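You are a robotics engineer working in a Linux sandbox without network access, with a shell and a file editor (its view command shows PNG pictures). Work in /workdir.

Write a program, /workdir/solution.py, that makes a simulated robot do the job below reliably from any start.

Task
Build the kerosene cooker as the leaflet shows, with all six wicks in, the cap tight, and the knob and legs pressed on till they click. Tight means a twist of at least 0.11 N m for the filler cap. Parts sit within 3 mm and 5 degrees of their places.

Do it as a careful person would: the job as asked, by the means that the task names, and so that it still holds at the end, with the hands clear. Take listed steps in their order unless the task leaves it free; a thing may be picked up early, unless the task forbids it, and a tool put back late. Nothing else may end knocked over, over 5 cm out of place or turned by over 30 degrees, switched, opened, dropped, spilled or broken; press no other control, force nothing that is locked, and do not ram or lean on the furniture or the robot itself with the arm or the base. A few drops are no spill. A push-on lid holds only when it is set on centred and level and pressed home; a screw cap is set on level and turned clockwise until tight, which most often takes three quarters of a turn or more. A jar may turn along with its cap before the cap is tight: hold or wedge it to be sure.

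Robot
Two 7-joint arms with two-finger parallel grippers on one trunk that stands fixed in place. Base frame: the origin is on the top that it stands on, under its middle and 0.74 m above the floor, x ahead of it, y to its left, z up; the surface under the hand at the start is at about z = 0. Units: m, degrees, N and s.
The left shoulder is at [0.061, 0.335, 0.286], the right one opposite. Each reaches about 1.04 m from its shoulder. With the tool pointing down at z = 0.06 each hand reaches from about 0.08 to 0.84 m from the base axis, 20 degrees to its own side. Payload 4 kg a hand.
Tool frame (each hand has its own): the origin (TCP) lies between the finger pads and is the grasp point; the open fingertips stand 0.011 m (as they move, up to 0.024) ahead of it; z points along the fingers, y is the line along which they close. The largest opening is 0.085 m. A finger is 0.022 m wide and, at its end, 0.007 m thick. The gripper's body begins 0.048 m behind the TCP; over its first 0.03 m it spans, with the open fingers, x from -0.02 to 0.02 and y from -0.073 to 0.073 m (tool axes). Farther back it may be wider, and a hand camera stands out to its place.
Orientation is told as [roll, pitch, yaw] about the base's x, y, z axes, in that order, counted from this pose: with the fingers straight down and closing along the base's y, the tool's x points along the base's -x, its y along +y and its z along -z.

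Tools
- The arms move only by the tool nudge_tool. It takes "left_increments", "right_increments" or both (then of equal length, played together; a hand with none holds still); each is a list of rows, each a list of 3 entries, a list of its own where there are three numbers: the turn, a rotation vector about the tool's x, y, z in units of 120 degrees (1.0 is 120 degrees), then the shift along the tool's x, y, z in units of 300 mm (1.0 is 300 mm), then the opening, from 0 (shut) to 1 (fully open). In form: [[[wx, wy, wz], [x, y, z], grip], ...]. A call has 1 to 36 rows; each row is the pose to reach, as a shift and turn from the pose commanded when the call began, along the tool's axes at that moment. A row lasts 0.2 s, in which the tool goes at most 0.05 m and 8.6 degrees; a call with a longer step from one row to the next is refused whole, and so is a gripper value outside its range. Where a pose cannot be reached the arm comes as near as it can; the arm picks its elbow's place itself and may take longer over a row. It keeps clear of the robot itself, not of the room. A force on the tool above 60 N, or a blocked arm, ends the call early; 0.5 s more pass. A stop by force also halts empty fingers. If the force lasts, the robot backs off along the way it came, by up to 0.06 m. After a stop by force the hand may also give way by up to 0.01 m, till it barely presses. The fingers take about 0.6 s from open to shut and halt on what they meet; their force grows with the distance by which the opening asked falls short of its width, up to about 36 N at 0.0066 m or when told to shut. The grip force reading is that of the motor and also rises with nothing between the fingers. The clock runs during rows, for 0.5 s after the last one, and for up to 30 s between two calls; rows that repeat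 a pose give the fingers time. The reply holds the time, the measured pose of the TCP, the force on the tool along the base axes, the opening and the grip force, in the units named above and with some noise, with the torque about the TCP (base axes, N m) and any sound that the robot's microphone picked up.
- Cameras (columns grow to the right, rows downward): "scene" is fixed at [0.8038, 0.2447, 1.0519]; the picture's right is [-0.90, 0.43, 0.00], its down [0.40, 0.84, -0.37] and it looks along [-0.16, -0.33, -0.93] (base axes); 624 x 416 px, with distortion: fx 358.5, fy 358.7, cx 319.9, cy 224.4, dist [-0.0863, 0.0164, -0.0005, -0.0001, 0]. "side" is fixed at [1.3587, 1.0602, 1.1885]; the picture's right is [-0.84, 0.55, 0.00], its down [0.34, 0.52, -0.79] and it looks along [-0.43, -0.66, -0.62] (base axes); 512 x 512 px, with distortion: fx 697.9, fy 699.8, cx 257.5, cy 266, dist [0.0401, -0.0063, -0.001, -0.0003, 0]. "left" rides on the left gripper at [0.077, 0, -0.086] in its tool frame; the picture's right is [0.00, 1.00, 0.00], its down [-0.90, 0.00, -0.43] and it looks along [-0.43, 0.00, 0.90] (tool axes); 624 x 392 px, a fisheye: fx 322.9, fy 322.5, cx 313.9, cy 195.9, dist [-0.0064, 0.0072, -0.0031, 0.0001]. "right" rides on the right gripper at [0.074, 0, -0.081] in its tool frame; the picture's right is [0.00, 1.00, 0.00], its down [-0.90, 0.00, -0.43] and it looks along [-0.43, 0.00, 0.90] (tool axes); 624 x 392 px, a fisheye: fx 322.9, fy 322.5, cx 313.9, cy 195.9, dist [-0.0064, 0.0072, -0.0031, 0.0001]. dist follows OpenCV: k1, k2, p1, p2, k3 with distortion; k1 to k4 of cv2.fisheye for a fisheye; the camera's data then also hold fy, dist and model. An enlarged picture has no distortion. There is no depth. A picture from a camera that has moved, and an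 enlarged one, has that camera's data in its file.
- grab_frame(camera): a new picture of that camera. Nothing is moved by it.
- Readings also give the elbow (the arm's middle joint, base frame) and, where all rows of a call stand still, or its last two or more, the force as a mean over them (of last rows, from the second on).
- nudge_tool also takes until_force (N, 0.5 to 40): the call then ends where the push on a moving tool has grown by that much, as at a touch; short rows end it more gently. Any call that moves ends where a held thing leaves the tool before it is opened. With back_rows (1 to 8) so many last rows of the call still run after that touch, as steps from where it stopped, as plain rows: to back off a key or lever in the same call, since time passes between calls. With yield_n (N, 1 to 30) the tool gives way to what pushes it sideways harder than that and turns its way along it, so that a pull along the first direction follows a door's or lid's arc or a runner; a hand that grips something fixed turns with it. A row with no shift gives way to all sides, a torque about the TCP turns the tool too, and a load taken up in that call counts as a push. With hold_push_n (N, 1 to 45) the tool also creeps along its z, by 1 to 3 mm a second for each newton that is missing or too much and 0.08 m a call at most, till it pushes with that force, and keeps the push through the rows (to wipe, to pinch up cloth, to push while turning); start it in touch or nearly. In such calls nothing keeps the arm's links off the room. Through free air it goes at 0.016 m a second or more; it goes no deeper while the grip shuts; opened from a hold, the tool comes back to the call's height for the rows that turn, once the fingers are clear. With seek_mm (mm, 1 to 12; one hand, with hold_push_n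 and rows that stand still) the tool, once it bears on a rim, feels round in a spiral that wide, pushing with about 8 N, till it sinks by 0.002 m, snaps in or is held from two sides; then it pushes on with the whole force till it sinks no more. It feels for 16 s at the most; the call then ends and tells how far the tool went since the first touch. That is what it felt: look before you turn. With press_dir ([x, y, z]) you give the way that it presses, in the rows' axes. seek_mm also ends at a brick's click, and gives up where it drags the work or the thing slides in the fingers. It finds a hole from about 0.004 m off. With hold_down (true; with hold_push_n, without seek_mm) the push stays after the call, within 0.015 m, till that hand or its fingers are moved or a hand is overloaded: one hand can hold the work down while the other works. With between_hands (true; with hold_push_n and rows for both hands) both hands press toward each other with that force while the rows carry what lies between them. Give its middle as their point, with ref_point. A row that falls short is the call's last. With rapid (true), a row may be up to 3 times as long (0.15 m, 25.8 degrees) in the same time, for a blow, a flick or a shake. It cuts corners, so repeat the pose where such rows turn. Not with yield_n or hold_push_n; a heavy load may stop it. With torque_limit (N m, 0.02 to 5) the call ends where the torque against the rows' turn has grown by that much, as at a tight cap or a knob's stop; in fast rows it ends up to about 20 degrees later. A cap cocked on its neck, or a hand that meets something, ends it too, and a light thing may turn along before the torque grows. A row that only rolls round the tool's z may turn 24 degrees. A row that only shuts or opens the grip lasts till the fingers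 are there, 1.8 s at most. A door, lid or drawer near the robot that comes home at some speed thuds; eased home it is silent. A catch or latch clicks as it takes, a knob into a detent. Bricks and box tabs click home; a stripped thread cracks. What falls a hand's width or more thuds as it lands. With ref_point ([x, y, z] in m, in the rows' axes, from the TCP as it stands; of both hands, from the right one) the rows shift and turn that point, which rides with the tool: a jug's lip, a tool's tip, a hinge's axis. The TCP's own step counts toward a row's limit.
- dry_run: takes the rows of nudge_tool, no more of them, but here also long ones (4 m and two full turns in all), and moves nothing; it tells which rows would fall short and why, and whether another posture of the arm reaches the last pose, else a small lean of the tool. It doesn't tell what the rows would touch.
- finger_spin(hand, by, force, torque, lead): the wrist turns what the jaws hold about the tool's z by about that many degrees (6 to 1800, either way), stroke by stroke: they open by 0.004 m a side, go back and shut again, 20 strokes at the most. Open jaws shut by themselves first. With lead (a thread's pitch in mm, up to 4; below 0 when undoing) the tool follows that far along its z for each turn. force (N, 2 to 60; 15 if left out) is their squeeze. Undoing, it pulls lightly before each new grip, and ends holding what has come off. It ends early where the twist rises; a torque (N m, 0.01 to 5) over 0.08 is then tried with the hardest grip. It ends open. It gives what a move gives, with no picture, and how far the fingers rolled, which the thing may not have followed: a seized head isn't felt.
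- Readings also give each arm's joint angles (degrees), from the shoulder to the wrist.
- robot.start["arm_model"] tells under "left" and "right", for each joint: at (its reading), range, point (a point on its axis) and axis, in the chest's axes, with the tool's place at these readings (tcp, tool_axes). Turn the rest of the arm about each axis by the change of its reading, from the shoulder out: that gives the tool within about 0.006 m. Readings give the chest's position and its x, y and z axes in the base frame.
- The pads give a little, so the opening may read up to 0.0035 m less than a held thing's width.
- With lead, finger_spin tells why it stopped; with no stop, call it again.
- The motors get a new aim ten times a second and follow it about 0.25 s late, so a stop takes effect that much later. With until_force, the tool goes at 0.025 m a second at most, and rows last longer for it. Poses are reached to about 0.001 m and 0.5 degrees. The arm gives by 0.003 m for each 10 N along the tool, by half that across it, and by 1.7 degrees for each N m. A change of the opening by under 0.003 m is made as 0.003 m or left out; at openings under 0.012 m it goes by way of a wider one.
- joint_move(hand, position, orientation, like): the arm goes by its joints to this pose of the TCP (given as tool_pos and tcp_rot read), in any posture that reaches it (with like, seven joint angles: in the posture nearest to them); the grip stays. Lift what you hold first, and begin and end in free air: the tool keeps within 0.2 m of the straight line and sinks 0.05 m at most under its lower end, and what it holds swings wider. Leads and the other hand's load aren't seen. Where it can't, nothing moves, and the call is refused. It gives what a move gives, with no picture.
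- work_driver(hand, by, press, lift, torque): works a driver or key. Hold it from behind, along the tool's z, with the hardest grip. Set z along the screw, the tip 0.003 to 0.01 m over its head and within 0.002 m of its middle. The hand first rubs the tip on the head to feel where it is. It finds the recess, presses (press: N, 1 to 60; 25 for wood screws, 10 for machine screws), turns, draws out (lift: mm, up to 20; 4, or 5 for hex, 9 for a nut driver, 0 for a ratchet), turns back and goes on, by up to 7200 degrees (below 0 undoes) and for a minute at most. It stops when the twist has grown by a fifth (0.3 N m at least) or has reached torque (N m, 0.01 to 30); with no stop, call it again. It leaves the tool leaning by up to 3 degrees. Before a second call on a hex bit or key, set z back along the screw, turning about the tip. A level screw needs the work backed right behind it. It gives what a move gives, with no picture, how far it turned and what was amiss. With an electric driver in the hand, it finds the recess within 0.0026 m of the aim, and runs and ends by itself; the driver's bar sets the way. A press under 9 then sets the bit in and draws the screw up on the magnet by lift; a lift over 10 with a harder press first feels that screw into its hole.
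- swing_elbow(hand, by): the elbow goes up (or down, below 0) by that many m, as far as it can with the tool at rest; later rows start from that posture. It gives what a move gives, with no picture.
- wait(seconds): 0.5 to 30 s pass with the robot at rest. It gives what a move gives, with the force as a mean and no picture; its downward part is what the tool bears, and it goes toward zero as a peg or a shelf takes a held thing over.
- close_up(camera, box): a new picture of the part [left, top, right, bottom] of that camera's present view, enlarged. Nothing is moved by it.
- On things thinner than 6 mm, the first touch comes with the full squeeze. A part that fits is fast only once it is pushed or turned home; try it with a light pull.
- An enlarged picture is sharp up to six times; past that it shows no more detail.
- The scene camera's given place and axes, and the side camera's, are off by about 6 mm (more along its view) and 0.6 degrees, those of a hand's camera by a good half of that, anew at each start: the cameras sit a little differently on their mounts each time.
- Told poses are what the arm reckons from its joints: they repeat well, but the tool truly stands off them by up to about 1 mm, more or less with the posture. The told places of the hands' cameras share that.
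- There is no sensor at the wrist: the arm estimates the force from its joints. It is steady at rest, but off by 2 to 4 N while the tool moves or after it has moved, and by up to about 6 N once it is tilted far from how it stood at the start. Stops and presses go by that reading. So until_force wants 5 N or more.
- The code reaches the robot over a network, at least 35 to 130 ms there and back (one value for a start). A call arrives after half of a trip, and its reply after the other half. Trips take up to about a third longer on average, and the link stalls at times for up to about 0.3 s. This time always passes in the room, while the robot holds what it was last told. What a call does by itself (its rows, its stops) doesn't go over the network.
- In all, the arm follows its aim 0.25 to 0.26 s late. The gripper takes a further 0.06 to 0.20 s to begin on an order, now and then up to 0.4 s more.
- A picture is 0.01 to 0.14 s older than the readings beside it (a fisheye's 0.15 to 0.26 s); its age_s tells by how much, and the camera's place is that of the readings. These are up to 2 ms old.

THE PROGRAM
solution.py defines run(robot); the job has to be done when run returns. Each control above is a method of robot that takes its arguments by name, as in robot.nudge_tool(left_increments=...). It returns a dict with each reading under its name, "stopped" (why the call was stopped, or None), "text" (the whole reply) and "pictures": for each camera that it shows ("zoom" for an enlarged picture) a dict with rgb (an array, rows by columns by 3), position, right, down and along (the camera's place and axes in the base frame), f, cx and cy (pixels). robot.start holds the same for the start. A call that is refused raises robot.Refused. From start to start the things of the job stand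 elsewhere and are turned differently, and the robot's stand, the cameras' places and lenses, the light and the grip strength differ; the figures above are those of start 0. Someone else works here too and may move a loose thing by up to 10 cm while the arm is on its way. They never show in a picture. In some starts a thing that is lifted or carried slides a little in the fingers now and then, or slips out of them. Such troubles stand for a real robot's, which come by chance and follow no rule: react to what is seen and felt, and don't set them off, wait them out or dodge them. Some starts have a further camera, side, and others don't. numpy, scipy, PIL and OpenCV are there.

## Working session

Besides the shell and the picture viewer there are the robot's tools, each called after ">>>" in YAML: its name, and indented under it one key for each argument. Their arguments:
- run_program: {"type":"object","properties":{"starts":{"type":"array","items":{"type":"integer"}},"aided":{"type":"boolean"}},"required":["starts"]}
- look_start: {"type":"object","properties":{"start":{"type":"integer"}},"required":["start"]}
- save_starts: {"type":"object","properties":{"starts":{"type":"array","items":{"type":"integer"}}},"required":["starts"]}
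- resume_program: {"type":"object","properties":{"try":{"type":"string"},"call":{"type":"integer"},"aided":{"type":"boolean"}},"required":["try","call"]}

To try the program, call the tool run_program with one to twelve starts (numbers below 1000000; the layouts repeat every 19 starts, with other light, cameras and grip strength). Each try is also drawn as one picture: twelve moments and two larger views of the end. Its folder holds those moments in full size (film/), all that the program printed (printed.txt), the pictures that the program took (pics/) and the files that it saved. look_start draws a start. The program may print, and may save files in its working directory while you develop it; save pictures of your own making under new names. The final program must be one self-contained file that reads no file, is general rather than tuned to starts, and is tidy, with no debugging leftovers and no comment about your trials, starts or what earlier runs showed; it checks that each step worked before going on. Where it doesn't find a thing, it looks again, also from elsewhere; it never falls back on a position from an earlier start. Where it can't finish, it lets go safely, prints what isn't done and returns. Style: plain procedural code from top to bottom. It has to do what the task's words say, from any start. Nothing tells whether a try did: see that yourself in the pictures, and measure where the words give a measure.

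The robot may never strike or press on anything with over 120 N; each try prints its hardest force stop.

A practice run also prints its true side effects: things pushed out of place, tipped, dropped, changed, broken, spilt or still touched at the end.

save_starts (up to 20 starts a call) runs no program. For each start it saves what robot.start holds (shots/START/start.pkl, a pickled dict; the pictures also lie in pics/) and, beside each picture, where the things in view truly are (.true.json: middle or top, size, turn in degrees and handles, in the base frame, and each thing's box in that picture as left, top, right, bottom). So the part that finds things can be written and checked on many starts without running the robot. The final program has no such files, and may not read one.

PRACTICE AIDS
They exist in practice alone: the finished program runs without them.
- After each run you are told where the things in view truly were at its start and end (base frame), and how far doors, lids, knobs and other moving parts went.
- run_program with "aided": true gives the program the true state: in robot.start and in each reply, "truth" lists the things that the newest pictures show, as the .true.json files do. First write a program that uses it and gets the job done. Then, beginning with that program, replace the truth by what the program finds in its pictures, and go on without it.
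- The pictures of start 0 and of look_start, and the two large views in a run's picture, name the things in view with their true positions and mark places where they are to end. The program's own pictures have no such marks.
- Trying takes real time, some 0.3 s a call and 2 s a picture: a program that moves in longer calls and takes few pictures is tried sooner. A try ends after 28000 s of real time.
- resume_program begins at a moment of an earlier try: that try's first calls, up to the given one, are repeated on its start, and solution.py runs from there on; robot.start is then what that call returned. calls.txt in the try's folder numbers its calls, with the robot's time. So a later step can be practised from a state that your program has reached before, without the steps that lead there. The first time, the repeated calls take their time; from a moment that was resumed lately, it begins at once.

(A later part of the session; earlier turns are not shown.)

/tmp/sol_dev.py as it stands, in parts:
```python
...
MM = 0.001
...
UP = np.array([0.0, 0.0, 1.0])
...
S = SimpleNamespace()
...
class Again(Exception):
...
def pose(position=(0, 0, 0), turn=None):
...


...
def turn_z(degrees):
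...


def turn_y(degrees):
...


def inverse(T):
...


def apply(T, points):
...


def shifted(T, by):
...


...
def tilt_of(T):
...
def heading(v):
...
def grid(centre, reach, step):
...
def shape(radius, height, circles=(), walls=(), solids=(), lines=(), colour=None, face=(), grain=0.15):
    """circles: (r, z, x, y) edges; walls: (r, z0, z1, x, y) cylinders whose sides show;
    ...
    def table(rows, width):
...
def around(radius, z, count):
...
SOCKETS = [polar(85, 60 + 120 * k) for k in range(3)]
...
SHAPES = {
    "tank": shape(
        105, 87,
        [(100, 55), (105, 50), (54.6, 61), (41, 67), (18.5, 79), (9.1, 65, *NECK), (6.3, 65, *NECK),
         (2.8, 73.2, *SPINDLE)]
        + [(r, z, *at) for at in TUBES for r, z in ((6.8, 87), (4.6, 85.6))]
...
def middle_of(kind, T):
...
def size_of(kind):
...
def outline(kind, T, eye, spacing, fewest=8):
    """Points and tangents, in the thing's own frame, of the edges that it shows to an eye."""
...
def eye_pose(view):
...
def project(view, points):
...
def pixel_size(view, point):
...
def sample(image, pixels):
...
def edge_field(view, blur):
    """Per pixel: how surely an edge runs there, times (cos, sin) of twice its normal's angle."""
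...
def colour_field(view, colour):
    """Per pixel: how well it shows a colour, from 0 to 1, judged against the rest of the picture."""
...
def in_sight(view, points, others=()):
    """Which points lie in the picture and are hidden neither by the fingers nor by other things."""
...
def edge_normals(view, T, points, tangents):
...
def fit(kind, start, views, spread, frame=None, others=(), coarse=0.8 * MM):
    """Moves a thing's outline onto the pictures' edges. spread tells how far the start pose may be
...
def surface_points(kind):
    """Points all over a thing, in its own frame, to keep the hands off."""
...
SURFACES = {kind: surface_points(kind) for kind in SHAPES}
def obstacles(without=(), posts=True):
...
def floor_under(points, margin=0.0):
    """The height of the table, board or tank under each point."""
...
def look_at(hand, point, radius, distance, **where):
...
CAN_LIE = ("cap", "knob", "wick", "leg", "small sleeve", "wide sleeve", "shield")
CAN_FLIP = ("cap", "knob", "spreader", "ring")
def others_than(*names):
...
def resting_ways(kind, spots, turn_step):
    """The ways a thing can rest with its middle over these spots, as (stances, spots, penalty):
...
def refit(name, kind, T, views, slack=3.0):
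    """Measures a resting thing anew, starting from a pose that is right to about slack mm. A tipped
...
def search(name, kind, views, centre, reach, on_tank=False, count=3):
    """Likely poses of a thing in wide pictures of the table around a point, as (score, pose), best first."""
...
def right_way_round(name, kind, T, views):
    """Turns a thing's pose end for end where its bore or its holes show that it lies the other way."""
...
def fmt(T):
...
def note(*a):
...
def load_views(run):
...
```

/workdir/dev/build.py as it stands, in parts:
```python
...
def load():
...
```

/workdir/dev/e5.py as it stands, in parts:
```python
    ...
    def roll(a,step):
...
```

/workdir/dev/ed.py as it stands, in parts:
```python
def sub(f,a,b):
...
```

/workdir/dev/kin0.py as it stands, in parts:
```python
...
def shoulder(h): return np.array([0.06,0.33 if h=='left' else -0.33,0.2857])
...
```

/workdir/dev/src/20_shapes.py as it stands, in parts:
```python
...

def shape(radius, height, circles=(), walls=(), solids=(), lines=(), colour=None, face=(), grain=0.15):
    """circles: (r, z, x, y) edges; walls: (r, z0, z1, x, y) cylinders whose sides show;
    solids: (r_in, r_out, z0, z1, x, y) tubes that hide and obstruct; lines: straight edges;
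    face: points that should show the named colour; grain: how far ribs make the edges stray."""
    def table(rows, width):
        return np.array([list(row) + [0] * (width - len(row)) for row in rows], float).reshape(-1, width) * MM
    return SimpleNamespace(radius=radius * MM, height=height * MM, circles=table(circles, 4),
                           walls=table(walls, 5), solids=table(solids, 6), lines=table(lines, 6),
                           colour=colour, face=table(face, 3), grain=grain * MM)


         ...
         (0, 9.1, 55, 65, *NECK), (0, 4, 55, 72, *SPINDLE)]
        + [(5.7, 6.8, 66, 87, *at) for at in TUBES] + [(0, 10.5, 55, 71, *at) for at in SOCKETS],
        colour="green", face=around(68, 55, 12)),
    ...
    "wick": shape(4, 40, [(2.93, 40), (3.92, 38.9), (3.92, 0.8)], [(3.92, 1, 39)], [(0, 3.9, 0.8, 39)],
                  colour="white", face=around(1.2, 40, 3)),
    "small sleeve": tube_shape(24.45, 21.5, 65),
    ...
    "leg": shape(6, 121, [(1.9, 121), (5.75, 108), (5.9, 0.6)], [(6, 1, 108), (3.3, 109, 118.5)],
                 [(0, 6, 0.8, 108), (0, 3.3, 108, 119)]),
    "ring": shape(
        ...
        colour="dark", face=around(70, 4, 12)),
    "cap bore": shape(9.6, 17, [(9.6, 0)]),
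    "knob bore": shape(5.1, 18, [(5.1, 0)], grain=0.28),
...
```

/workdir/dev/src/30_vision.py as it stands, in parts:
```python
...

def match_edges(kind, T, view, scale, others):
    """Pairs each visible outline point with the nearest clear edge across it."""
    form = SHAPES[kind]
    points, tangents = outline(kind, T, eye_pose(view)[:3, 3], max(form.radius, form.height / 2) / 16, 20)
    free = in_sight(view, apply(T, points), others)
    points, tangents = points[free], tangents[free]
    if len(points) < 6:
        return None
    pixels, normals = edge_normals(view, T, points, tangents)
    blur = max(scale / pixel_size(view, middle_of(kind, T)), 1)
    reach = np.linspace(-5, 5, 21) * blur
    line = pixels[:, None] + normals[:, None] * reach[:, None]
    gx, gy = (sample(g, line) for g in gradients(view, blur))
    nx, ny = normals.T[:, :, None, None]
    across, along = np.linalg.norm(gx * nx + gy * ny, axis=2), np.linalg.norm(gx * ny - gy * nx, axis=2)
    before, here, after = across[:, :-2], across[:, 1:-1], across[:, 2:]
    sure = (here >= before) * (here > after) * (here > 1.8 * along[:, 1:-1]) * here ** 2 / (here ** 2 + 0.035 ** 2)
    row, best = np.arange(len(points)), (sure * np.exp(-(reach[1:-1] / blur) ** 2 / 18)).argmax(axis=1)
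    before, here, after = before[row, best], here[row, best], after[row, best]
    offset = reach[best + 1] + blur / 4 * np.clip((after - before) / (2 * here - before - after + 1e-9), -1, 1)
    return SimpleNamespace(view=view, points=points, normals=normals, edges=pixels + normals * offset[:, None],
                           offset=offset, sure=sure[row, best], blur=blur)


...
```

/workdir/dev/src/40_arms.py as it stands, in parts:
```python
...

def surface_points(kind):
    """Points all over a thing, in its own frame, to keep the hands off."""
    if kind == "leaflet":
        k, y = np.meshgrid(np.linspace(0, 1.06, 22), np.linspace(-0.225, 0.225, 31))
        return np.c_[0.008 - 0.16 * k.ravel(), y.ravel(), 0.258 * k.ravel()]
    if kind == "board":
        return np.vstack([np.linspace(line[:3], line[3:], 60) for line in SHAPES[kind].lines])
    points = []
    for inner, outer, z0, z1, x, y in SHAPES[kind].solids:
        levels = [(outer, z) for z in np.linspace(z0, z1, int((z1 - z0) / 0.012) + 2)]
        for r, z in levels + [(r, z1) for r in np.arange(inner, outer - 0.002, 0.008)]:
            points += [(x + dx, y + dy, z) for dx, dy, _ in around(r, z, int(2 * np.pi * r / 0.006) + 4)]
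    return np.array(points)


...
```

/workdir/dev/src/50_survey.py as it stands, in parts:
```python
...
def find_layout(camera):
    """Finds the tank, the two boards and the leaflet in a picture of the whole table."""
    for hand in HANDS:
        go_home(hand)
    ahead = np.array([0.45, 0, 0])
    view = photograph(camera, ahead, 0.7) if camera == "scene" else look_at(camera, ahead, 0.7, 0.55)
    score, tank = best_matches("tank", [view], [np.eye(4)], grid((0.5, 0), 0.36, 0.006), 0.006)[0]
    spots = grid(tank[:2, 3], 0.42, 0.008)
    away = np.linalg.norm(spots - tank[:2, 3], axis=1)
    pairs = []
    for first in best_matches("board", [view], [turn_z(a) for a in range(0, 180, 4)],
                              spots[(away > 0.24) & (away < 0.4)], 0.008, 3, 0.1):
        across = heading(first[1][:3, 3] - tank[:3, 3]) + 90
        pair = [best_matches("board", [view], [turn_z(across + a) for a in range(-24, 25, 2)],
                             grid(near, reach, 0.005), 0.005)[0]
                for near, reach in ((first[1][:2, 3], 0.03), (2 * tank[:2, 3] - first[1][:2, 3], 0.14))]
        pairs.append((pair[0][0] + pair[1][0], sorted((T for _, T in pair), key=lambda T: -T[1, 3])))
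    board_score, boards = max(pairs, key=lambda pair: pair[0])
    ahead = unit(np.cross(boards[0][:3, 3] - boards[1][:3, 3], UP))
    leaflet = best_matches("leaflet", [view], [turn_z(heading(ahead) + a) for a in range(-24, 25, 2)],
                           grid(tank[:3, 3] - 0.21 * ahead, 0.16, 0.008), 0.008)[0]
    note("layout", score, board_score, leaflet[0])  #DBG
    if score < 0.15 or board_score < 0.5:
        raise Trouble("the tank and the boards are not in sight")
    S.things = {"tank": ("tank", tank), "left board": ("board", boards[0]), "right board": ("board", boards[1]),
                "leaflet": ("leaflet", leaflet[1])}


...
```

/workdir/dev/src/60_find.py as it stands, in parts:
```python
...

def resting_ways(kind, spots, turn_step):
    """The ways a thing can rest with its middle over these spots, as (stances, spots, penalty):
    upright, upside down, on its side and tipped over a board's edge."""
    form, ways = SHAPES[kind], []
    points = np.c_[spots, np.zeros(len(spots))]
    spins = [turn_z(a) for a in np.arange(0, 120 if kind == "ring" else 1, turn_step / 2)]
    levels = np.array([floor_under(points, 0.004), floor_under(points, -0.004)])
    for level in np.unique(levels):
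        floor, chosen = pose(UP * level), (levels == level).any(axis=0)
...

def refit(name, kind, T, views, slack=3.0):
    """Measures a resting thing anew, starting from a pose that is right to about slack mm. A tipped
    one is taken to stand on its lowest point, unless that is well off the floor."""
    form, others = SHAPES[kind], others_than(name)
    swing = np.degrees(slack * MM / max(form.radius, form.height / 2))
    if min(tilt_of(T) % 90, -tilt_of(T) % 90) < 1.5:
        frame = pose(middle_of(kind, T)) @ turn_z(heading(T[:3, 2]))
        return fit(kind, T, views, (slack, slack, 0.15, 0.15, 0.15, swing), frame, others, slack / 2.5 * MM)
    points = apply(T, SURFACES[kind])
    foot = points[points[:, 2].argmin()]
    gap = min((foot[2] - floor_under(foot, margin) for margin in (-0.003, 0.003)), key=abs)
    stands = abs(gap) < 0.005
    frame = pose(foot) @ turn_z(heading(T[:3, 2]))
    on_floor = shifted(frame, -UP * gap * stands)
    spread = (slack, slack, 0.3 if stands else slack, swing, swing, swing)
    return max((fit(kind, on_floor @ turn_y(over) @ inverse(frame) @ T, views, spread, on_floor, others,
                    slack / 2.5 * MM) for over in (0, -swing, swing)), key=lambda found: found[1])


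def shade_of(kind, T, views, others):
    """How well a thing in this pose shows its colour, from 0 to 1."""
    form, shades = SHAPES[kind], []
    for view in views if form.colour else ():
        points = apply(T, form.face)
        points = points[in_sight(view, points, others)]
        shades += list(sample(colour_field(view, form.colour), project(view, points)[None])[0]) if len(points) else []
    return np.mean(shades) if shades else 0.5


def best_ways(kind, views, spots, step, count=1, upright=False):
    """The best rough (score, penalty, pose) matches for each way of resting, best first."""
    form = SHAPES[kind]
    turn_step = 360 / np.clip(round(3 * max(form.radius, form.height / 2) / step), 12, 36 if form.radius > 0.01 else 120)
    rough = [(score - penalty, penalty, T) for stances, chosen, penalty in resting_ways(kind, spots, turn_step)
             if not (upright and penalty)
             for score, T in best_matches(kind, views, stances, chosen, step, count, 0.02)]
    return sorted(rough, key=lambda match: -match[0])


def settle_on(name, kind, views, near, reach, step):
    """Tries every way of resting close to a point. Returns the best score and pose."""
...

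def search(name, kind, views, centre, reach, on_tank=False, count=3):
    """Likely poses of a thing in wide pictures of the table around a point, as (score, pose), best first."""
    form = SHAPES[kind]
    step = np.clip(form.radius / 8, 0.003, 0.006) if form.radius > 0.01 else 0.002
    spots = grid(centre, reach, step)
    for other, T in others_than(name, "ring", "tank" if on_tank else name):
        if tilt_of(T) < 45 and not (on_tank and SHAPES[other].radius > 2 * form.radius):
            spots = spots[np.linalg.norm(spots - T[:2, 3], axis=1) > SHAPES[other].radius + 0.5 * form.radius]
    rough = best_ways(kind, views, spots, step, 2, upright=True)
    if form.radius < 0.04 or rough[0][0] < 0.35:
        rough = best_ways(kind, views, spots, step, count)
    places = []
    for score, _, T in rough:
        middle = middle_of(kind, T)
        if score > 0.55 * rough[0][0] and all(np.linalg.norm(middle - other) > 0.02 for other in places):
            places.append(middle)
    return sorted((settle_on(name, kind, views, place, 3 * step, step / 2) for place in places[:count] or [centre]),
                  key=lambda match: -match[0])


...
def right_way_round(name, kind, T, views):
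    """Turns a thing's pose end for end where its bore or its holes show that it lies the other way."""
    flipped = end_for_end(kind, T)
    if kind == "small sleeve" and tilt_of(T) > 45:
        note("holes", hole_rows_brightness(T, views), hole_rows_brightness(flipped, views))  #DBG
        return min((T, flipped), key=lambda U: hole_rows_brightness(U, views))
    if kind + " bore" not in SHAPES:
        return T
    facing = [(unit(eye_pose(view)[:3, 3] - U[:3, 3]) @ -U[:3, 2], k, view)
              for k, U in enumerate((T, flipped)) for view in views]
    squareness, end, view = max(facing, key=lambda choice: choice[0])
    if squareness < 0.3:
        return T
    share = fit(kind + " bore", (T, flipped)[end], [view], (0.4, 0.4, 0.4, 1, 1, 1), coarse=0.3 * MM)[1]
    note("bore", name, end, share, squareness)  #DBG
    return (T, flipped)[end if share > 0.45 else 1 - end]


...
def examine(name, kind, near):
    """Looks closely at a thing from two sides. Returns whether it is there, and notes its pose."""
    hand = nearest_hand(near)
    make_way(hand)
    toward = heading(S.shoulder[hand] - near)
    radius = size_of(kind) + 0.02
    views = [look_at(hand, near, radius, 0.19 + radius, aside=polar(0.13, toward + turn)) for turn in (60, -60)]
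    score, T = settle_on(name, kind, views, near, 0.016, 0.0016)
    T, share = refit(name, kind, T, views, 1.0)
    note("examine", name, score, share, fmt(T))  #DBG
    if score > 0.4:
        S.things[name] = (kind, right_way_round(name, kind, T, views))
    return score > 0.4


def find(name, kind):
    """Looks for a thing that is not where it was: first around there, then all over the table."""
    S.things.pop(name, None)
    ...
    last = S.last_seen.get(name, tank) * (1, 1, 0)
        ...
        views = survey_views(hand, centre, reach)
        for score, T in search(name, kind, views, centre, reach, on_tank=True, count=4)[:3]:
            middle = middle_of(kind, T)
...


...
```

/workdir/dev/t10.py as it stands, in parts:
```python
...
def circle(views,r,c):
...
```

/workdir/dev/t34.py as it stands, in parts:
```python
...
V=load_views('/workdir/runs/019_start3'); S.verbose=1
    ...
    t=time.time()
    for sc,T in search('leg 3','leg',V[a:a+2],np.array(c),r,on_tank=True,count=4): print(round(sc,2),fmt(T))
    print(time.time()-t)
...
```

View /tmp/a.png

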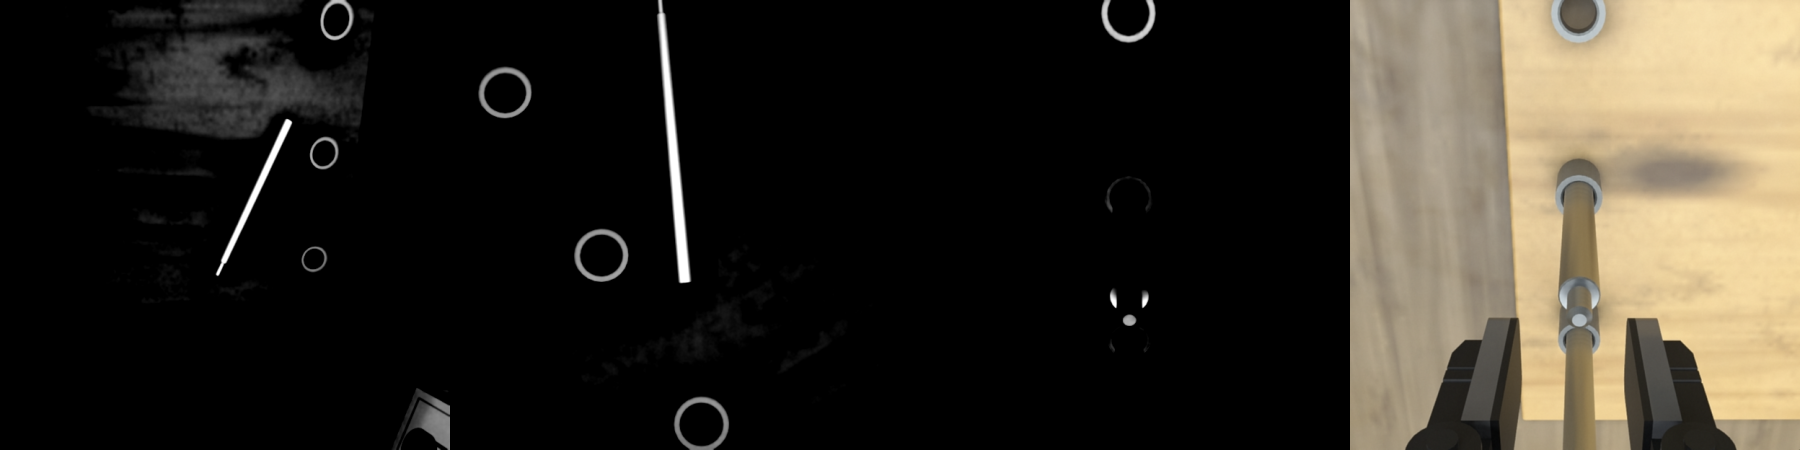

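```bash
cd /workdir/dev; cp -r src /tmp/src_019; cp -r src ../src_019_backup; cat ed.py; grep -n "grid(\|best_matches(\|scan(" src/*.py | cut -c1-170; (time python3 t21.py $(cd ../runs; ls -d 014_* 018_* 019_*)) > /tmp/t21_old.txt 2>&1; cat /tmp/t21_old.txt | cut -c1-200
```

```text
def sub(f,a,b):
    import glob
    p=glob.glob('/workdir/dev/src/%s*'%f)[0]
    s=open(p).read(); assert s.count(a)==1,(f,a,s.count(a)); open(p,'w').write(s.replace(a,b))
src/10_head.py:96:def grid(centre, reach, step):
src/10_head.py:98:    return np.stack(np.meshgrid(centre[0] + steps, centre[1] + steps), axis=-1).reshape(-1, 2)
src/30_vision.py:88:def scan(kind, views, stances, spots, step):
src/30_vision.py:125:def best_matches(kind, views, stances, spots, step, count=1, apart=0.0):
src/30_vision.py:127:    scores = scan(kind, views, stances, spots, step)
src/40_arms.py:82:        k, y = np.meshgrid(np.linspace(0, 1.06, 22), np.linspace(-0.225, 0.225, 31))
src/50_survey.py:57:    score, tank = best_matches("tank", [view], [np.eye(4)], grid((0.5, 0), 0.36, 0.006), 0.006)[0]
src/50_survey.py:58:    spots = grid(tank[:2, 3], 0.42, 0.008)
src/50_survey.py:61:    for first in best_matches("board", [view], [turn_z(a) for a in range(0, 180, 4)],
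src/50_survey.py:64:        pair = [best_matches("board", [view], [turn_z(across + a) for a in range(-24, 25, 2)],
src/50_survey.py:65:                             grid(near, reach, 0.005), 0.005)[0]
src/50_survey.py:70:    leaflet = best_matches("leaflet", [view], [turn_z(heading(ahead) + a) for a in range(-24, 25, 2)],
src/50_survey.py:71:                           grid(tank[:3, 3] - 0.21 * ahead, 0.16, 0.008), 0.008)[0]
src/50_survey.py:82:    rough = best_matches("tank", [view], [pose(turn=near[:3, :3]) @ turn_z(a) for a in yaws],
src/50_survey.py:83:                         grid(near[:2, 3], reach, 0.003), 0.003)[0][1]
src/60_find.py:80:             for score, T in best_matches(kind, views, stances, chosen, step, count, 0.02)]
src/60_find.py:87:    rough = best_ways(kind, views, grid(near, reach, step), step)
src/60_find.py:99:    spots = grid(centre, reach, step)
src/60_find.py:188:    board = best_matches("board", views, [pose(turn=board[:3, :3]) @ turn_z(a) for a in range(-5, 6)],
src/60_find.py:189:                         grid(board[:2, 3], 0.04, 0.003), 0.003)[0][1]
src/60_find.py:192:    score, T = best_matches(row + " row", views, [pose(UP * BOARD_TOP, board[:3, :3]) @ turn_z(a) for a in (0, 90)],
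src/60_find.py:193:                            grid(board[:2, 3], 0.17, 0.002), 0.002)[0]
src/70_grips.py:83:            cost += 3 * np.mean([np.any([behind_solids(apply(inverse(U), watch + grid((0, 0), 0.008, 0.008) @ np.eye(2, 3)),
src/80_work.py:96:        for _, rough in best_matches(kind, [view], slides, grid((0, 0), 0.003, 0.0015), 0.0015, 3):
src/80_work.py:132:    size, spots = size_of(kind), grid(near, 0.44, 0.02) @ np.eye(2, 3)
src/80_work.py:253:    rough = best_matches("tank", [view], [pose(turn=tank[:3, :3]) @ turn_z(a) for a in range(-45, 46, 3)],
src/80_work.py:254:                         grid(tank[:2, 3], 0.12, 0.003), 0.003)[0][1]
014_start0 shi 0.83 1 t0/0 | wid 0.78 2 t0/0 | sma 0.73 1 t0/0 | spr 0.70 1 t0/0 | cap 0.92 2 t0/0 | rin 0.73 11 t0/0 | kno 0.86 1 t0/0
014_start1 shi 0.87 3 t0/0 | wid 0.73 2 t0/0 | sma 0.77 2 t0/0 | spr 0.57 2 t29/28 | cap 0.85 2 t0/0 | rin 0.60 10 t0/0 | kno 0.90 2 t0/0
014_start17 shi 0.87 1 t0/0 | wid 0.75 1 t0/0 | sma 0.57 1 t90/90 | spr 0.63 1 t0/0 | cap 0.82 1 t180/180 | rin 0.67 9 t0/0 | kno 0.91 1 t0/0
014_start5 shi 0.87 1 t0/0 | wid 0.77 2 t0/0 | sma 0.74 4 t0/0 | spr 0.55 3 t23/22 | cap 0.89 5 t0/0 | rin 0.79 10 t0/0 | kno 0.87 1 t0/0
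014_start9 shi 0.86 1 t0/0 | wid 0.80 1 t0/0 | sma 0.78 2 t0/0 | spr 0.71 1 t0/0 | cap 0.92 1 t180/180 | rin 0.71 8 t0/0 | kno 0.87 1 t0/0
018_start1 shi 0.87 2 t0/0 | wid 0.72 1 t0/0 | sma 0.78 2 t0/0 | spr 0.57 2 t29/28 | cap 0.84 2 t0/0 | rin 0.59 10 t0/0 | kno 0.89 2 t0/0
018_start11 shi 0.94 0 t0/0 | wid 0.80 2 t0/0 | sma 0.77 1 t0/0 | spr 0.69 1 t0/0 | cap 0.96 2 t0/0 | rin 0.78 9 t0/0 | kno 0.87 1 t24/28
018_start13 shi 0.78 1 t0/0 | wid 0.76 1 t0/0 | sma 0.73 1 t0/0 | spr 0.56 1 t24/22 | cap 0.92 2 t0/0 | rin 0.71 9 t0/0 | kno 0.72 1 t90/90
018_start15 shi 0.85 1 t0/0 | wid 0.76 2 t0/0 | sma 0.76 2 t0/0 | spr 0.60 2 t28/26 | cap 0.85 2 t26/30 | rin 0.65 9 t0/0 | kno 0.88 0 t0/0
018_start16 shi 0.89 1 t0/0 | wid 0.75 2 t0/0 | sma 0.80 2 t0/0 | spr 0.75 1 t0/0 | cap 0.88 1 t27/30 | rin 0.79 9 t0/0 | kno 0.89 1 t0/0
018_start18 shi 0.83 1 t0/0 | wid 0.76 2 t0/0 | sma 0.56 2 t90/90 | spr 0.68 2 t0/0 | cap 0.93 3 t0/0 | rin 0.66 10 t0/0 | kno 0.85 1 t0/0
018_start2 shi 0.80 1 t0/0 | wid 0.75 1 t0/0 | sma 0.52 1 t16/16 | spr 0.74 1 t0/0 | cap 0.84 0 t30/29 | rin 0.77 8 t0/0 | kno 0.75 2 t90/90
018_start4 shi 0.80 0 t0/0 | wid 0.70 1 t0/0 | sma 0.50 1 t19/18 | spr 0.67 0 t0/0 | cap 0.85 1 t25/28 | rin 0.81 9 t0/0 | kno 0.85 1 t0/0
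019_start1 shi 0.86 3 t0/0 | wid 0.73 1 t0/0 | sma 0.77 2 t0/0 | spr 0.56 2 t29/28 | cap 0.84 2 t0/0 | rin 0.59 10 t0/0 | kno 0.90 2 t0/0
019_start10 shi 0.97 1 t0/0 | wid 0.81 1 t0/0 | sma 0.81 1 t0/0 | spr 0.73 1 t0/0 | cap 0.95 1 t0/0 | rin 0.72 10 t0/0 | kno 0.68 1 t90/90
019_start12 shi 0.88 1 t7/7 | wid 0.75 1 t0/0 | sma 0.76 1 t0/0 | spr 0.65 2 t0/0 | cap 0.88 1 t0/0 | rin 0.63 9 t0/0 | kno 0.81 1 t0/0
019_start14 shi 0.82 1 t0/0 | wid 0.75 1 t0/0 | sma 0.77 1 t0/0 | spr 0.70 1 t0/0 | cap 0.82 2 t0/0 | rin 0.68 9 t0/0 | kno 0.66 1 t90/90
019_start3 shi 0.85 0 t0/0 | wid 0.77 1 t0/0 | sma 0.78 1 t0/0 | spr 0.71 1 t0/0 | cap 0.92 1 t0/0 | rin 0.65 9 t0/0 | kno 0.84 1 t0/0
019_start6 rin 0.51 4 t0/0 | kno 0.64 7 t0/90 | shi 0.87 1 t0/0 | wid 0.73 1 t0/0 | sma 0.68 1 t0/0 | spr 0.59 1 t0/0 | cap 0.81 1 t0/0
019_start7 shi 0.86 0 t0/0 | wid 0.79 2 t0/0 | sma 0.56 1 t13/13 | spr 0.70 1 t0/0 | cap 0.93 1 t0/0 | rin 0.71 8 t0/0 | kno 0.85 1 t0/0
019_start8 shi 1.02 1 t0/0 | wid 0.78 1 t0/0 | sma 0.80 1 t0/0 | spr 0.68 1 t0/0 | cap 0.94 1 t0/0 | rin 0.58 9 t0/0 | kno 0.86 0 t0/0

real	6m12.581s
user	6m33.221s
sys	0m14.214s
```

```bash
cd /workdir/dev; cat > /tmp/p.py <<'EOF'
from ed import sub
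import re
def between(f,a,b,new):
    import glob
    p=glob.glob('/workdir/dev/src/%s*'%f)[0]; s=open(p).read(); i=s.index(a); j=s.index(b,i); open(p,'w').write(s[:i]+new+s[j:])
sub('10','''def grid(centre, reach, step):
    steps = np.arange(-round(reach / step), round(reach / step) + 1) * step
    return np.stack(np.meshgrid(centre[0] + steps, centre[1] + steps), axis=-1).reshape(-1, 2)''','''def grid(centre, reach, step):
    """Points on the table, row by row, in a square around (x, y)."""
    steps = np.arange(-round(reach / step), round(reach / step) + 1) * step
    return np.stack(np.meshgrid(centre[0] + steps, centre[1] + steps, 0), axis=-1).reshape(-1, 3)''')
between('30','def scan(','def match_edges','''def face_of(kind, T):
    """The points at which a thing in this pose should show its colour."""
    form = SHAPES[kind]
    return apply(T, form.flank if len(form.flank) and abs(T[2, 2]) < 0.8 else form.face)


def scan(kind, views, stance, spots, step):
    """Scores, about 0 to 1, for a thing in a pose that is shifted by each of the spots in turn."""
    form, scores = SHAPES[kind], np.zeros(len(spots))
    tiles = (spots - spots.min(axis=0)) // max(0.1, 40 * step) @ (1, 100, 10000)
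    for tile in np.unique(tiles):
        chosen = tiles == tile
        centre = spots[chosen].mean(axis=0)
        T, offsets = shifted(stance, centre), spots[chosen] - centre
        for view in views:
            eye = eye_pose(view)
            points, tangents = outline(kind, T, eye[:3, 3], max(form.radius, form.height / 2) / 5)
            if len(points) < 4:
                continue
            nx, ny = edge_normals(view, T, points, tangents)[1].T
            wanted = np.c_[nx * nx - ny * ny, 2 * nx * ny].astype(np.float32).ravel()
            field = edge_field(view, step / 2 / pixel_size(view, centre))
            score = look_up(view, field, apply(T, points), offsets).reshape(len(offsets), -1) @ wanted / len(points)
            if form.colour:
                shade = look_up(view, colour_field(view, form.colour), face_of(kind, T), offsets).mean(axis=1)
                score = score * (0.5 + 0.5 * shade) + 0.15 * shade
            scores[chosen] += score / len(views)
    return scores


def look_up(view, image, points, offsets):
    """An image's values at each point (columns) shifted by each offset (rows)."""
    eye = eye_pose(view)
    x, y, z = (apply(inverse(eye), points).T.astype(np.float32)[:, None]
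               + (offsets @ eye[:3, :3]).T.astype(np.float32)[:, :, None])
    scale, (cx, cy) = np.float32(view.f) / np.maximum(z, 1e-3), view.centre.astype(np.float32)
    return cv2.remap(image, x * scale + cx, y * scale + cy, cv2.INTER_LINEAR)


def best_matches(kind, views, stances, spots, step, count=1, apart=0.0):
    """The best-scoring (score, pose) pairs; with apart, no two of them nearer than that. The spots
    are the same for all the stances, or a list with an array for each."""
    found, best = [], []
    for stance, places in zip(stances, spots if isinstance(spots, list) else [spots] * len(stances)):
        scores = scan(kind, views, stance, places, step)
        for _ in range(count):
            k = scores.argmax()
            found.append((scores[k], stance, places[k]))
            scores[np.linalg.norm(places - places[k], axis=1) < max(apart, 3 * step)] = -1
    for score, stance, place in sorted(found, key=lambda match: -match[0]):
        if len(best) < count and all(np.linalg.norm(place - other) >= apart for _, _, other in best):
            best.append((score, stance, place))
    return [(score, shifted(stance, place)) for score, stance, place in best]


''')
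sub('50','away = np.linalg.norm(spots - tank[:2, 3], axis=1)','away = np.linalg.norm(spots - tank[:3, 3], axis=1)')
sub('70','watch + grid((0, 0), 0.008, 0.008) @ np.eye(2, 3))','watch + grid((0, 0), 0.008, 0.008))')
sub('80','grid(near, 0.44, 0.02) @ np.eye(2, 3)','grid(near, 0.44, 0.02)')
sub('20','colour=None, face=(), grain=0.15):','colour=None, face=(), flank=(), grain=0.15):')
sub('20','''face: points that should show the named colour; grain: how far ribs make the edges stray."""''','''face: points that should show the named colour; flank: those that do when it lies on its side;
    grain: how far ribs make the edges stray."""''')
sub('20','face=table(face, 3), grain','face=table(face, 3), flank=table(flank, 3), grain')
sub('20','colour="white", face=around(1.2, 40, 3)),','colour="white", face=around(1.2, 40, 3), flank=[(0, 0, z) for z in range(4, 40, 8)]),')
sub('20','''[(0, 6, 0.8, 108), (0, 3.3, 108, 119)]),''','''[(0, 6, 0.8, 108), (0, 3.3, 108, 119)],
                 colour="white", face=[(0, 0, 121)], flank=[(0, 0, z) for z in range(3, 120, 10)]),''')
sub('20','''[(0, 10.5, 55, 71, *at) for at in SOCKETS]''','''[(6.5, 10.5, 55, 71, *at) for at in SOCKETS]''')
sub('20','''    "cap bore":''','''    "ring band": shape(78, 27, [(77.9, 4), (64, 4), (63.9, 0)], solids=[(64.1, 77.5, 0, 4.6)],
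                       colour="dark", face=around(70, 4, 12)),
    "leg pin": shape(6, 20, [(1.9, 20), (5.75, 7)], [(3.3, 8, 17.5), (6, 0, 7)], [(0, 6, 0, 7), (0, 3.3, 7, 18)]),
    "cap bore":''')
sub('40','def surface_points(kind):','def surface_points(kind, rise=0.012):')
sub('40','int((z1 - z0) / 0.012) + 2','int((z1 - z0) / rise) + 2')
between('60','def resting_ways(','def refit(','''def stance_at(kind, toward, tilt):
    """A pose with the thing's middle at the origin."""
    return turn_z(toward) @ turn_y(tilt) @ pose(-UP * SHAPES[kind].height / 2)


def level_ways(kind, spots, turn_step):
    """The ways a thing can rest on a level floor over these spots, as (stances, spots, penalty):
    upright, upside down and on its side."""
    form, ways = SHAPES[kind], []
    levels = np.array([floor_under(spots, 0.004), floor_under(spots, -0.004)])
    for level in np.unique(levels):
        floor = spots[(levels == level).any(axis=0)] + UP * level
        ways.append(([stance_at(kind, 0, 0)], floor + UP * form.height / 2, 0))
        if kind in CAN_FLIP:
            ways.append(([stance_at(kind, 0, 180)], floor + UP * form.height / 2, 0.02 if kind in CAN_LIE else 0.12))
        if kind in CAN_LIE:
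            ways.append(([stance_at(kind, a, 90) for a in np.arange(0, 360, turn_step)], floor + UP * form.radius, 0.02))
    return ways


def height_map(name, spots, reach, cell):
    """How high all but one thing stand around the spots, as an image, and each spot's index in it."""
    low, high = spots.min(axis=0), spots.max(axis=0)
    cells = grid((low + high) / 2, (high - low).max() / 2 + reach + 2 * cell, cell)
    count = round(np.sqrt(len(cells)))
    heights, cloud = floor_under(cells).astype(np.float32), obstacles([name], posts=False)
    cloud = cloud[((cloud > cells[0]) & (cloud < cells[-1]))[:, :2].all(axis=1)]
    index = [np.round((points - cells[0]) / cell).astype(int) @ (1, count, 0) for points in (cloud, spots)]
    np.maximum.at(heights, index[0], cloud[:, 2])
    return cv2.morphologyEx(heights.reshape(count, count), cv2.MORPH_CLOSE, np.ones((3, 3))), index[1]


def leaning_ways(name, kind, spots, turn_step):
    """The ways a thing can rest on edges and on other things: let down on them at each tilt, it
    stays at those tilts at which its middle comes lowest."""
    form, cell = SHAPES[kind], 0.003
    heights, index = height_map(name, spots, size_of(kind), cell)
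    window = np.ones((2 * int(size_of(kind) / cell) + 1,) * 2)
    uneven = cv2.morphologyEx(heights, cv2.MORPH_GRADIENT, window).ravel()[index] > 0.004
    spots, index = spots[uneven], index[uneven]
    surface = surface_points(kind, min(form.radius, 0.012))
    tilts = np.linspace(-180, 180, 4 * round(90 / max(turn_step / 2, 4)), endpoint=False)
    ways = [([], [], penalty) for penalty in (0.03, 0.05, 0.04 if kind in CAN_LIE else 0.13)]
    for toward in np.arange(0, 180, turn_step) if len(spots) else ():
        stances, lifts = [stance_at(kind, toward, tilt) for tilt in tilts], []
        for stance in stances:
            points = apply(stance, surface)
            points = points[points[:, 2].argsort()]
            under, lowest = np.unique(np.round(points / cell).astype(int) @ (1, len(heights), 0), return_index=True)
            lifts.append((heights.ravel()[under[:, None] + index] - points[lowest, 2:].astype(np.float32)).max(axis=0))
        stable = np.less(lifts, np.minimum(np.roll(lifts, 1, axis=0), np.roll(lifts, -1, axis=0)))
        for tilt, stance, lift, stays in zip(np.abs(tilts), stances, lifts, stable):
            if tilt % 90 == 0:
                stays &= lift - heights.ravel()[index] * 0 > floor_under(spots) + (form.radius if tilt == 90 else form.height / 2) + 0.003
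            if stays.any() and (tilt <= 90 or kind in CAN_FLIP):
                way = ways[int(tilt / 90 + 0.5)]
                way[0].append(stance)
                way[1].append(spots[stays] + UP * lift[stays, None])
    return [way for way in ways if way[0]]


def overlap(kind, T, others):
    """The share of a thing in this pose that would lie inside other things."""
    core = apply(T, [(x + dx, y + dy, z) for inner, outer, z0, z1, x, y in SHAPES[kind].solids
                     for z in np.linspace(z0, z1, int((z1 - z0) / 0.005) + 3)[1:-1]
                     for dx, dy, _ in around((inner + outer) / 2, z, int(outer / MM) + 1)])
    inside = np.zeros(len(core), bool)
    for other, U in others:
        inner, outer, z0, z1, x, y = SHAPES[other].solids.T[:, :, None]
        px, py, pz = apply(inverse(U), core).T
        away = np.hypot(px - x, py - y)
        inside |= ((away >= inner) & (away < outer) & (pz > z0) & (pz < z1)).any(axis=0)
    return inside.mean()


''')
sub('60','lift - heights.ravel()[index] * 0 >','lift >')
between('60','def refit(','def search(','''def refit(name, kind, T, views, slack=3.0):
    """Measures a resting thing anew, starting from a pose that is right to about slack mm. A tipped
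    one is taken to stand on its lowest point, unless that is well off the floor."""
    form, others = SHAPES[kind], others_than(name)
    swing = np.degrees(slack * MM / max(form.radius, form.height / 2))
    points = apply(T, SURFACES[kind])
    foot = points[points[:, 2].argmin()]
    level = min(tilt_of(T) % 90, -tilt_of(T) % 90) < 1.5
    under = middle_of(kind, T) if level else foot
    gap = min((foot[2] - floor_under(under, margin) for margin in (-0.005, 0.005)), key=abs)
    if level and gap < 0.002:
        frame = pose(under) @ turn_z(heading(T[:3, 2]))
        return fit(kind, T, views, (slack, slack, 0.15, 0.15, 0.15, swing), frame, others, slack / 2.5 * MM)
    stands = abs(gap) < 0.005 and not level
    frame = pose(under) @ turn_z(heading(T[:3, 2]))
    on_floor = shifted(frame, -UP * gap * stands)
    spread = (slack, slack, 0.3 if stands else slack, swing, swing, swing)
    return max((fit(kind, on_floor @ turn_y(over) @ inverse(frame) @ T, views, spread, on_floor, others,
                    slack / 2.5 * MM) for over in (0, -swing, swing)), key=lambda found: found[1])


def shade_of(kind, T, views, others):
    """How well a thing in this pose shows its colour, from 0 to 1."""
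    colour, points, shades = SHAPES[kind].colour, face_of(kind, T), []
    for view in views if colour else ():
        pixels = project(view, points[in_sight(view, points, others)])
        shades += list(sample(colour_field(view, colour), pixels[None])[0]) if len(pixels) else []
    return np.mean(shades) if shades else 0.5


def best_ways(name, kind, views, spots, step, count=1, upright=False):
    """The best rough (score, penalty, pose) matches for each way of resting, best first."""
    form, rough = SHAPES[kind], []
    turns = np.clip(round(3 * max(form.radius, form.height / 2) / step), 12, 36 if form.radius > 0.01 else 90)
    ways = level_ways(kind, spots, 360 / turns)
    ways = [way for way in ways if not way[2]] if upright else ways + leaning_ways(name, kind, spots, 360 / turns)
    for stances, places, penalty in ways:
        for score, T in best_matches("ring band" if kind == "ring" else kind, views, stances, places, step, count, 0.02):
            if kind == "ring":
                score, T = best_matches(kind, views, [T @ turn_z(a) for a in range(0, 120, 2)],
                                        grid((0, 0), step, step / 2), step)[0]
            rough.append((score - penalty - min(overlap(kind, T, others_than(name)), 0.3), penalty, T))
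    return sorted(rough, key=lambda match: -match[0])


def settle_on(name, kind, views, near, reach, step):
    """Tries every way of resting close to a point. Returns the best score and pose."""
    others, found = others_than(name), []
    rough = best_ways(name, kind, views, grid(near, reach, step), step)
    for first, penalty, T in [match for match in rough[:4] if match[0] > 0.6 * rough[0][0]] or rough[:1]:
        T, share = refit(name, kind, T, views, 1.5 * step / MM)
        found.append((0.75 * share + 0.25 * first + 0.3 * (shade_of(kind, T, views, others) - 0.7) - penalty
                      - min(2 * overlap(kind, T, others), 0.5), T))
        note("   cand", kind, first, share, shade_of(kind, T, views, others), overlap(kind, T, others), found[-1][0], fmt(T)) if getattr(S, "verbose", 0) else 0  #DBG
    return max(found, key=lambda match: match[0])


''')
between('60','def search(','    places = []','''def search(name, kind, views, centre, reach, count=3, anywhere=False):
    """Likely poses of a thing in wide pictures of the table around a point, as (score, pose), best
    first. Unless it may be anywhere, it is taken to stand clear of the other things."""
    form = SHAPES[kind]
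    step = np.clip(size_of(kind) / 12, 0.0025, 0.006)
    spots = grid(centre, reach, step)
    for other, T in () if anywhere else others_than(name, "ring"):
        if tilt_of(T) < 45:
            spots = spots[np.linalg.norm((spots - T[:3, 3])[:, :2], axis=1) > SHAPES[other].radius + 0.5 * form.radius]
    rough = best_ways(name, kind, views, spots, step, 2, upright=True)
    if anywhere or form.radius < 0.04 or rough[0][0] < 0.35:
        rough = best_ways(name, kind, views, spots, step, count)
''')
sub('60','search(name, kind, views, centre, reach, on_tank=True, count=4)','search(name, kind, views, centre, reach, 4, anywhere=True)')
sub('60','''    if kind + " bore" not in SHAPES:''','''    if kind == "leg" and tilt_of(T) > 30:
        note("pin", [fit("leg pin", U @ pose(UP * 0.101), views, (1, 1, 1.5, 1, 1, 1))[1] for U in (T, flipped)])  #DBG
        return max((T, flipped), key=lambda U: fit("leg pin", U @ pose(UP * 0.101), views, (1, 1, 1.5, 1, 1, 1))[1])
    if kind + " bore" not in SHAPES:''')
sub('60','''    note("examine", name, score, share, fmt(T))  #DBG
    if score > 0.4:
''','''    note("examine", name, score, share, fmt(T))  #DBG
    if score > 0.4:
        if kind + " bore" in SHAPES and abs(T[2, 2]) < 0.5:
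            aside = max((0.16 * T[:2, 2], -0.16 * T[:2, 2]), key=lambda way: way @ (S.shoulder[hand] - near)[:2])
            views = [look_at(hand, middle_of(kind, T), radius, 0.19 + radius, aside=aside)]
            T = refit(name, kind, T, views, 1.0)[0]
''')
EOF
PYTHONPATH=. python3 /tmp/p.py; sed -i 's/on_tank=True,count=4/4,anywhere=True/' t34.py; cat >> t34.py <<'EOF'
right_way_round('leg 3','leg',T,V[91:93]); right_way_round('leg 3','leg',T,V[75:77]); right_way_round('leg 3','leg',T,V[91:92])
EOF
python3 t34.py
```

```text
[0 t0 r11 v-1]    cand leg 0.449 0.504 0.865 0.0 0.52 [469.9 -371.3 14.9] tilt 90.0 hd 65 yaw 64.7
[0 t0 r13 v-1]    cand leg 0.385 0.405 0.918 0.0 0.446 [515.1 -272.7 15.0] tilt 90.0 hd -115 yaw 64.6
[0 t0 r14 v-1]    cand leg 0.282 0.342 0.017 0.0 0.102 [471.0 -357.4 14.9] tilt 90.0 hd 65 yaw 64.9
[0 t0 r15 v-1]    cand leg 0.16 0.256 0.65 0.0 0.197 [484.2 -341.0 15.0] tilt 90.0 hd 65 yaw 64.8
0.52 [469.9 -371.3 14.9] tilt 90.0 hd 65 yaw 64.7
0.45 [515.1 -272.7 15.0] tilt 90.0 hd -115 yaw 64.6
0.2 [484.2 -341.0 15.0] tilt 90.0 hd 65 yaw 64.8
0.1 [471.0 -357.4 14.9] tilt 90.0 hd 65 yaw 64.9
14.040663719177246
[0 t0 r26 v-1]    cand leg 0.386 0.576 0.206 0.0 0.36 [470.5 -371.8 15.0] tilt 90.0 hd 65 yaw -115.1
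[0 t0 r27 v-1]    cand leg 0.209 0.385 0.116 0.0 0.146 [509.9 -288.1 15.0] tilt 90.0 hd -115 yaw -115.1
[0 t0 r27 v-1]    cand leg 0.193 0.379 0.128 0.0 0.111 [501.4 -306.1 14.9] tilt 82.6 hd -114 yaw 63.4
[0 t0 r27 v-1]    cand leg 0.147 0.209 0.106 0.0 0.015 [488.2 -341.9 9.0] tilt 0.2 hd -43 yaw 0.0
[0 t0 r28 v-1]    cand leg 0.27 0.451 0.15 0.0 0.221 [475.9 -360.3 15.0] tilt 90.0 hd 65 yaw -115.2
0.36 [470.5 -371.8 15.0] tilt 90.0 hd 65 yaw -115.1
0.22 [475.9 -360.3 15.0] tilt 90.0 hd 65 yaw -115.2
0.15 [509.9 -288.1 15.0] tilt 90.0 hd -115 yaw -115.1
13.596583843231201
[0 t0 r31 v-1]    cand leg 0.379 0.275 0.717 0.0 0.286 [515.0 -272.8 15.2] tilt 90.2 hd -117 yaw 63.2
0.28647136902368553 [515.0 -272.8 15.2] tilt 90.2 hd -117 yaw 63.2
0.3098452097607222
0.2855453744476842
[0 t0 r31 v-1] pin [0.26881821455240734, 0.28633242689089955]
[0 t0 r31 v-1] pin [0.308569737788685, 0.3234708383773131]
[0 t0 r31 v-1] pin [0.3033590093552261, 0.21889562565338858]
```

```bash
cd /workdir/dev; cat > t35.py <<'EOF'
import build,sys,time; M=build.load(); globals().update(M.__dict__)
V=load_views('/workdir/runs/019_start3'); S.mount_error=V[91].mount_error
from mont import mont
T=pose((.4692,-.3712,.015))@turn_z(64.8)@turn_y(90)
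ims=[]; gs=[]
for i in (79,80,83,84,91,92):
    v=V[i]
    a,y=np.meshgrid(np.arange(-15,136,.17),np.arange(-13,13,.17))
    P=apply(T,np.stack([0*a,y,a],-1)*MM); px=project(v,P)
    im=sample(v.rgb,px)[...,::-1].astype(np.uint8).copy(); w=cv2.cvtColor((sample(colour_field(v,'white'),px)*255).astype(np.uint8),cv2.COLOR_GRAY2BGR)
    for yy in (-6,6):
        for aa in (0,54,108): cv2.circle(im,(int((aa+15)/.17),int((yy+13)/.17)),2,(255,0,255),-1)
    ims.append(np.hstack([im,w])); print(i,np.round(apply(inverse(T),eye_pose(v)[:3,3]),2))
cv2.imwrite('/tmp/a.png',np.vstack(ims))
EOF
python3 t35.py
```

```text
79 [-0.39 -0.1  -0.09]
80 [-0.41 -0.03  0.11]
83 [-0.26  0.   -0.02]
84 [-0.25  0.1   0.13]
91 [-0.26  0.01 -0.07]
92 [-0.24  0.11  0.09]
```

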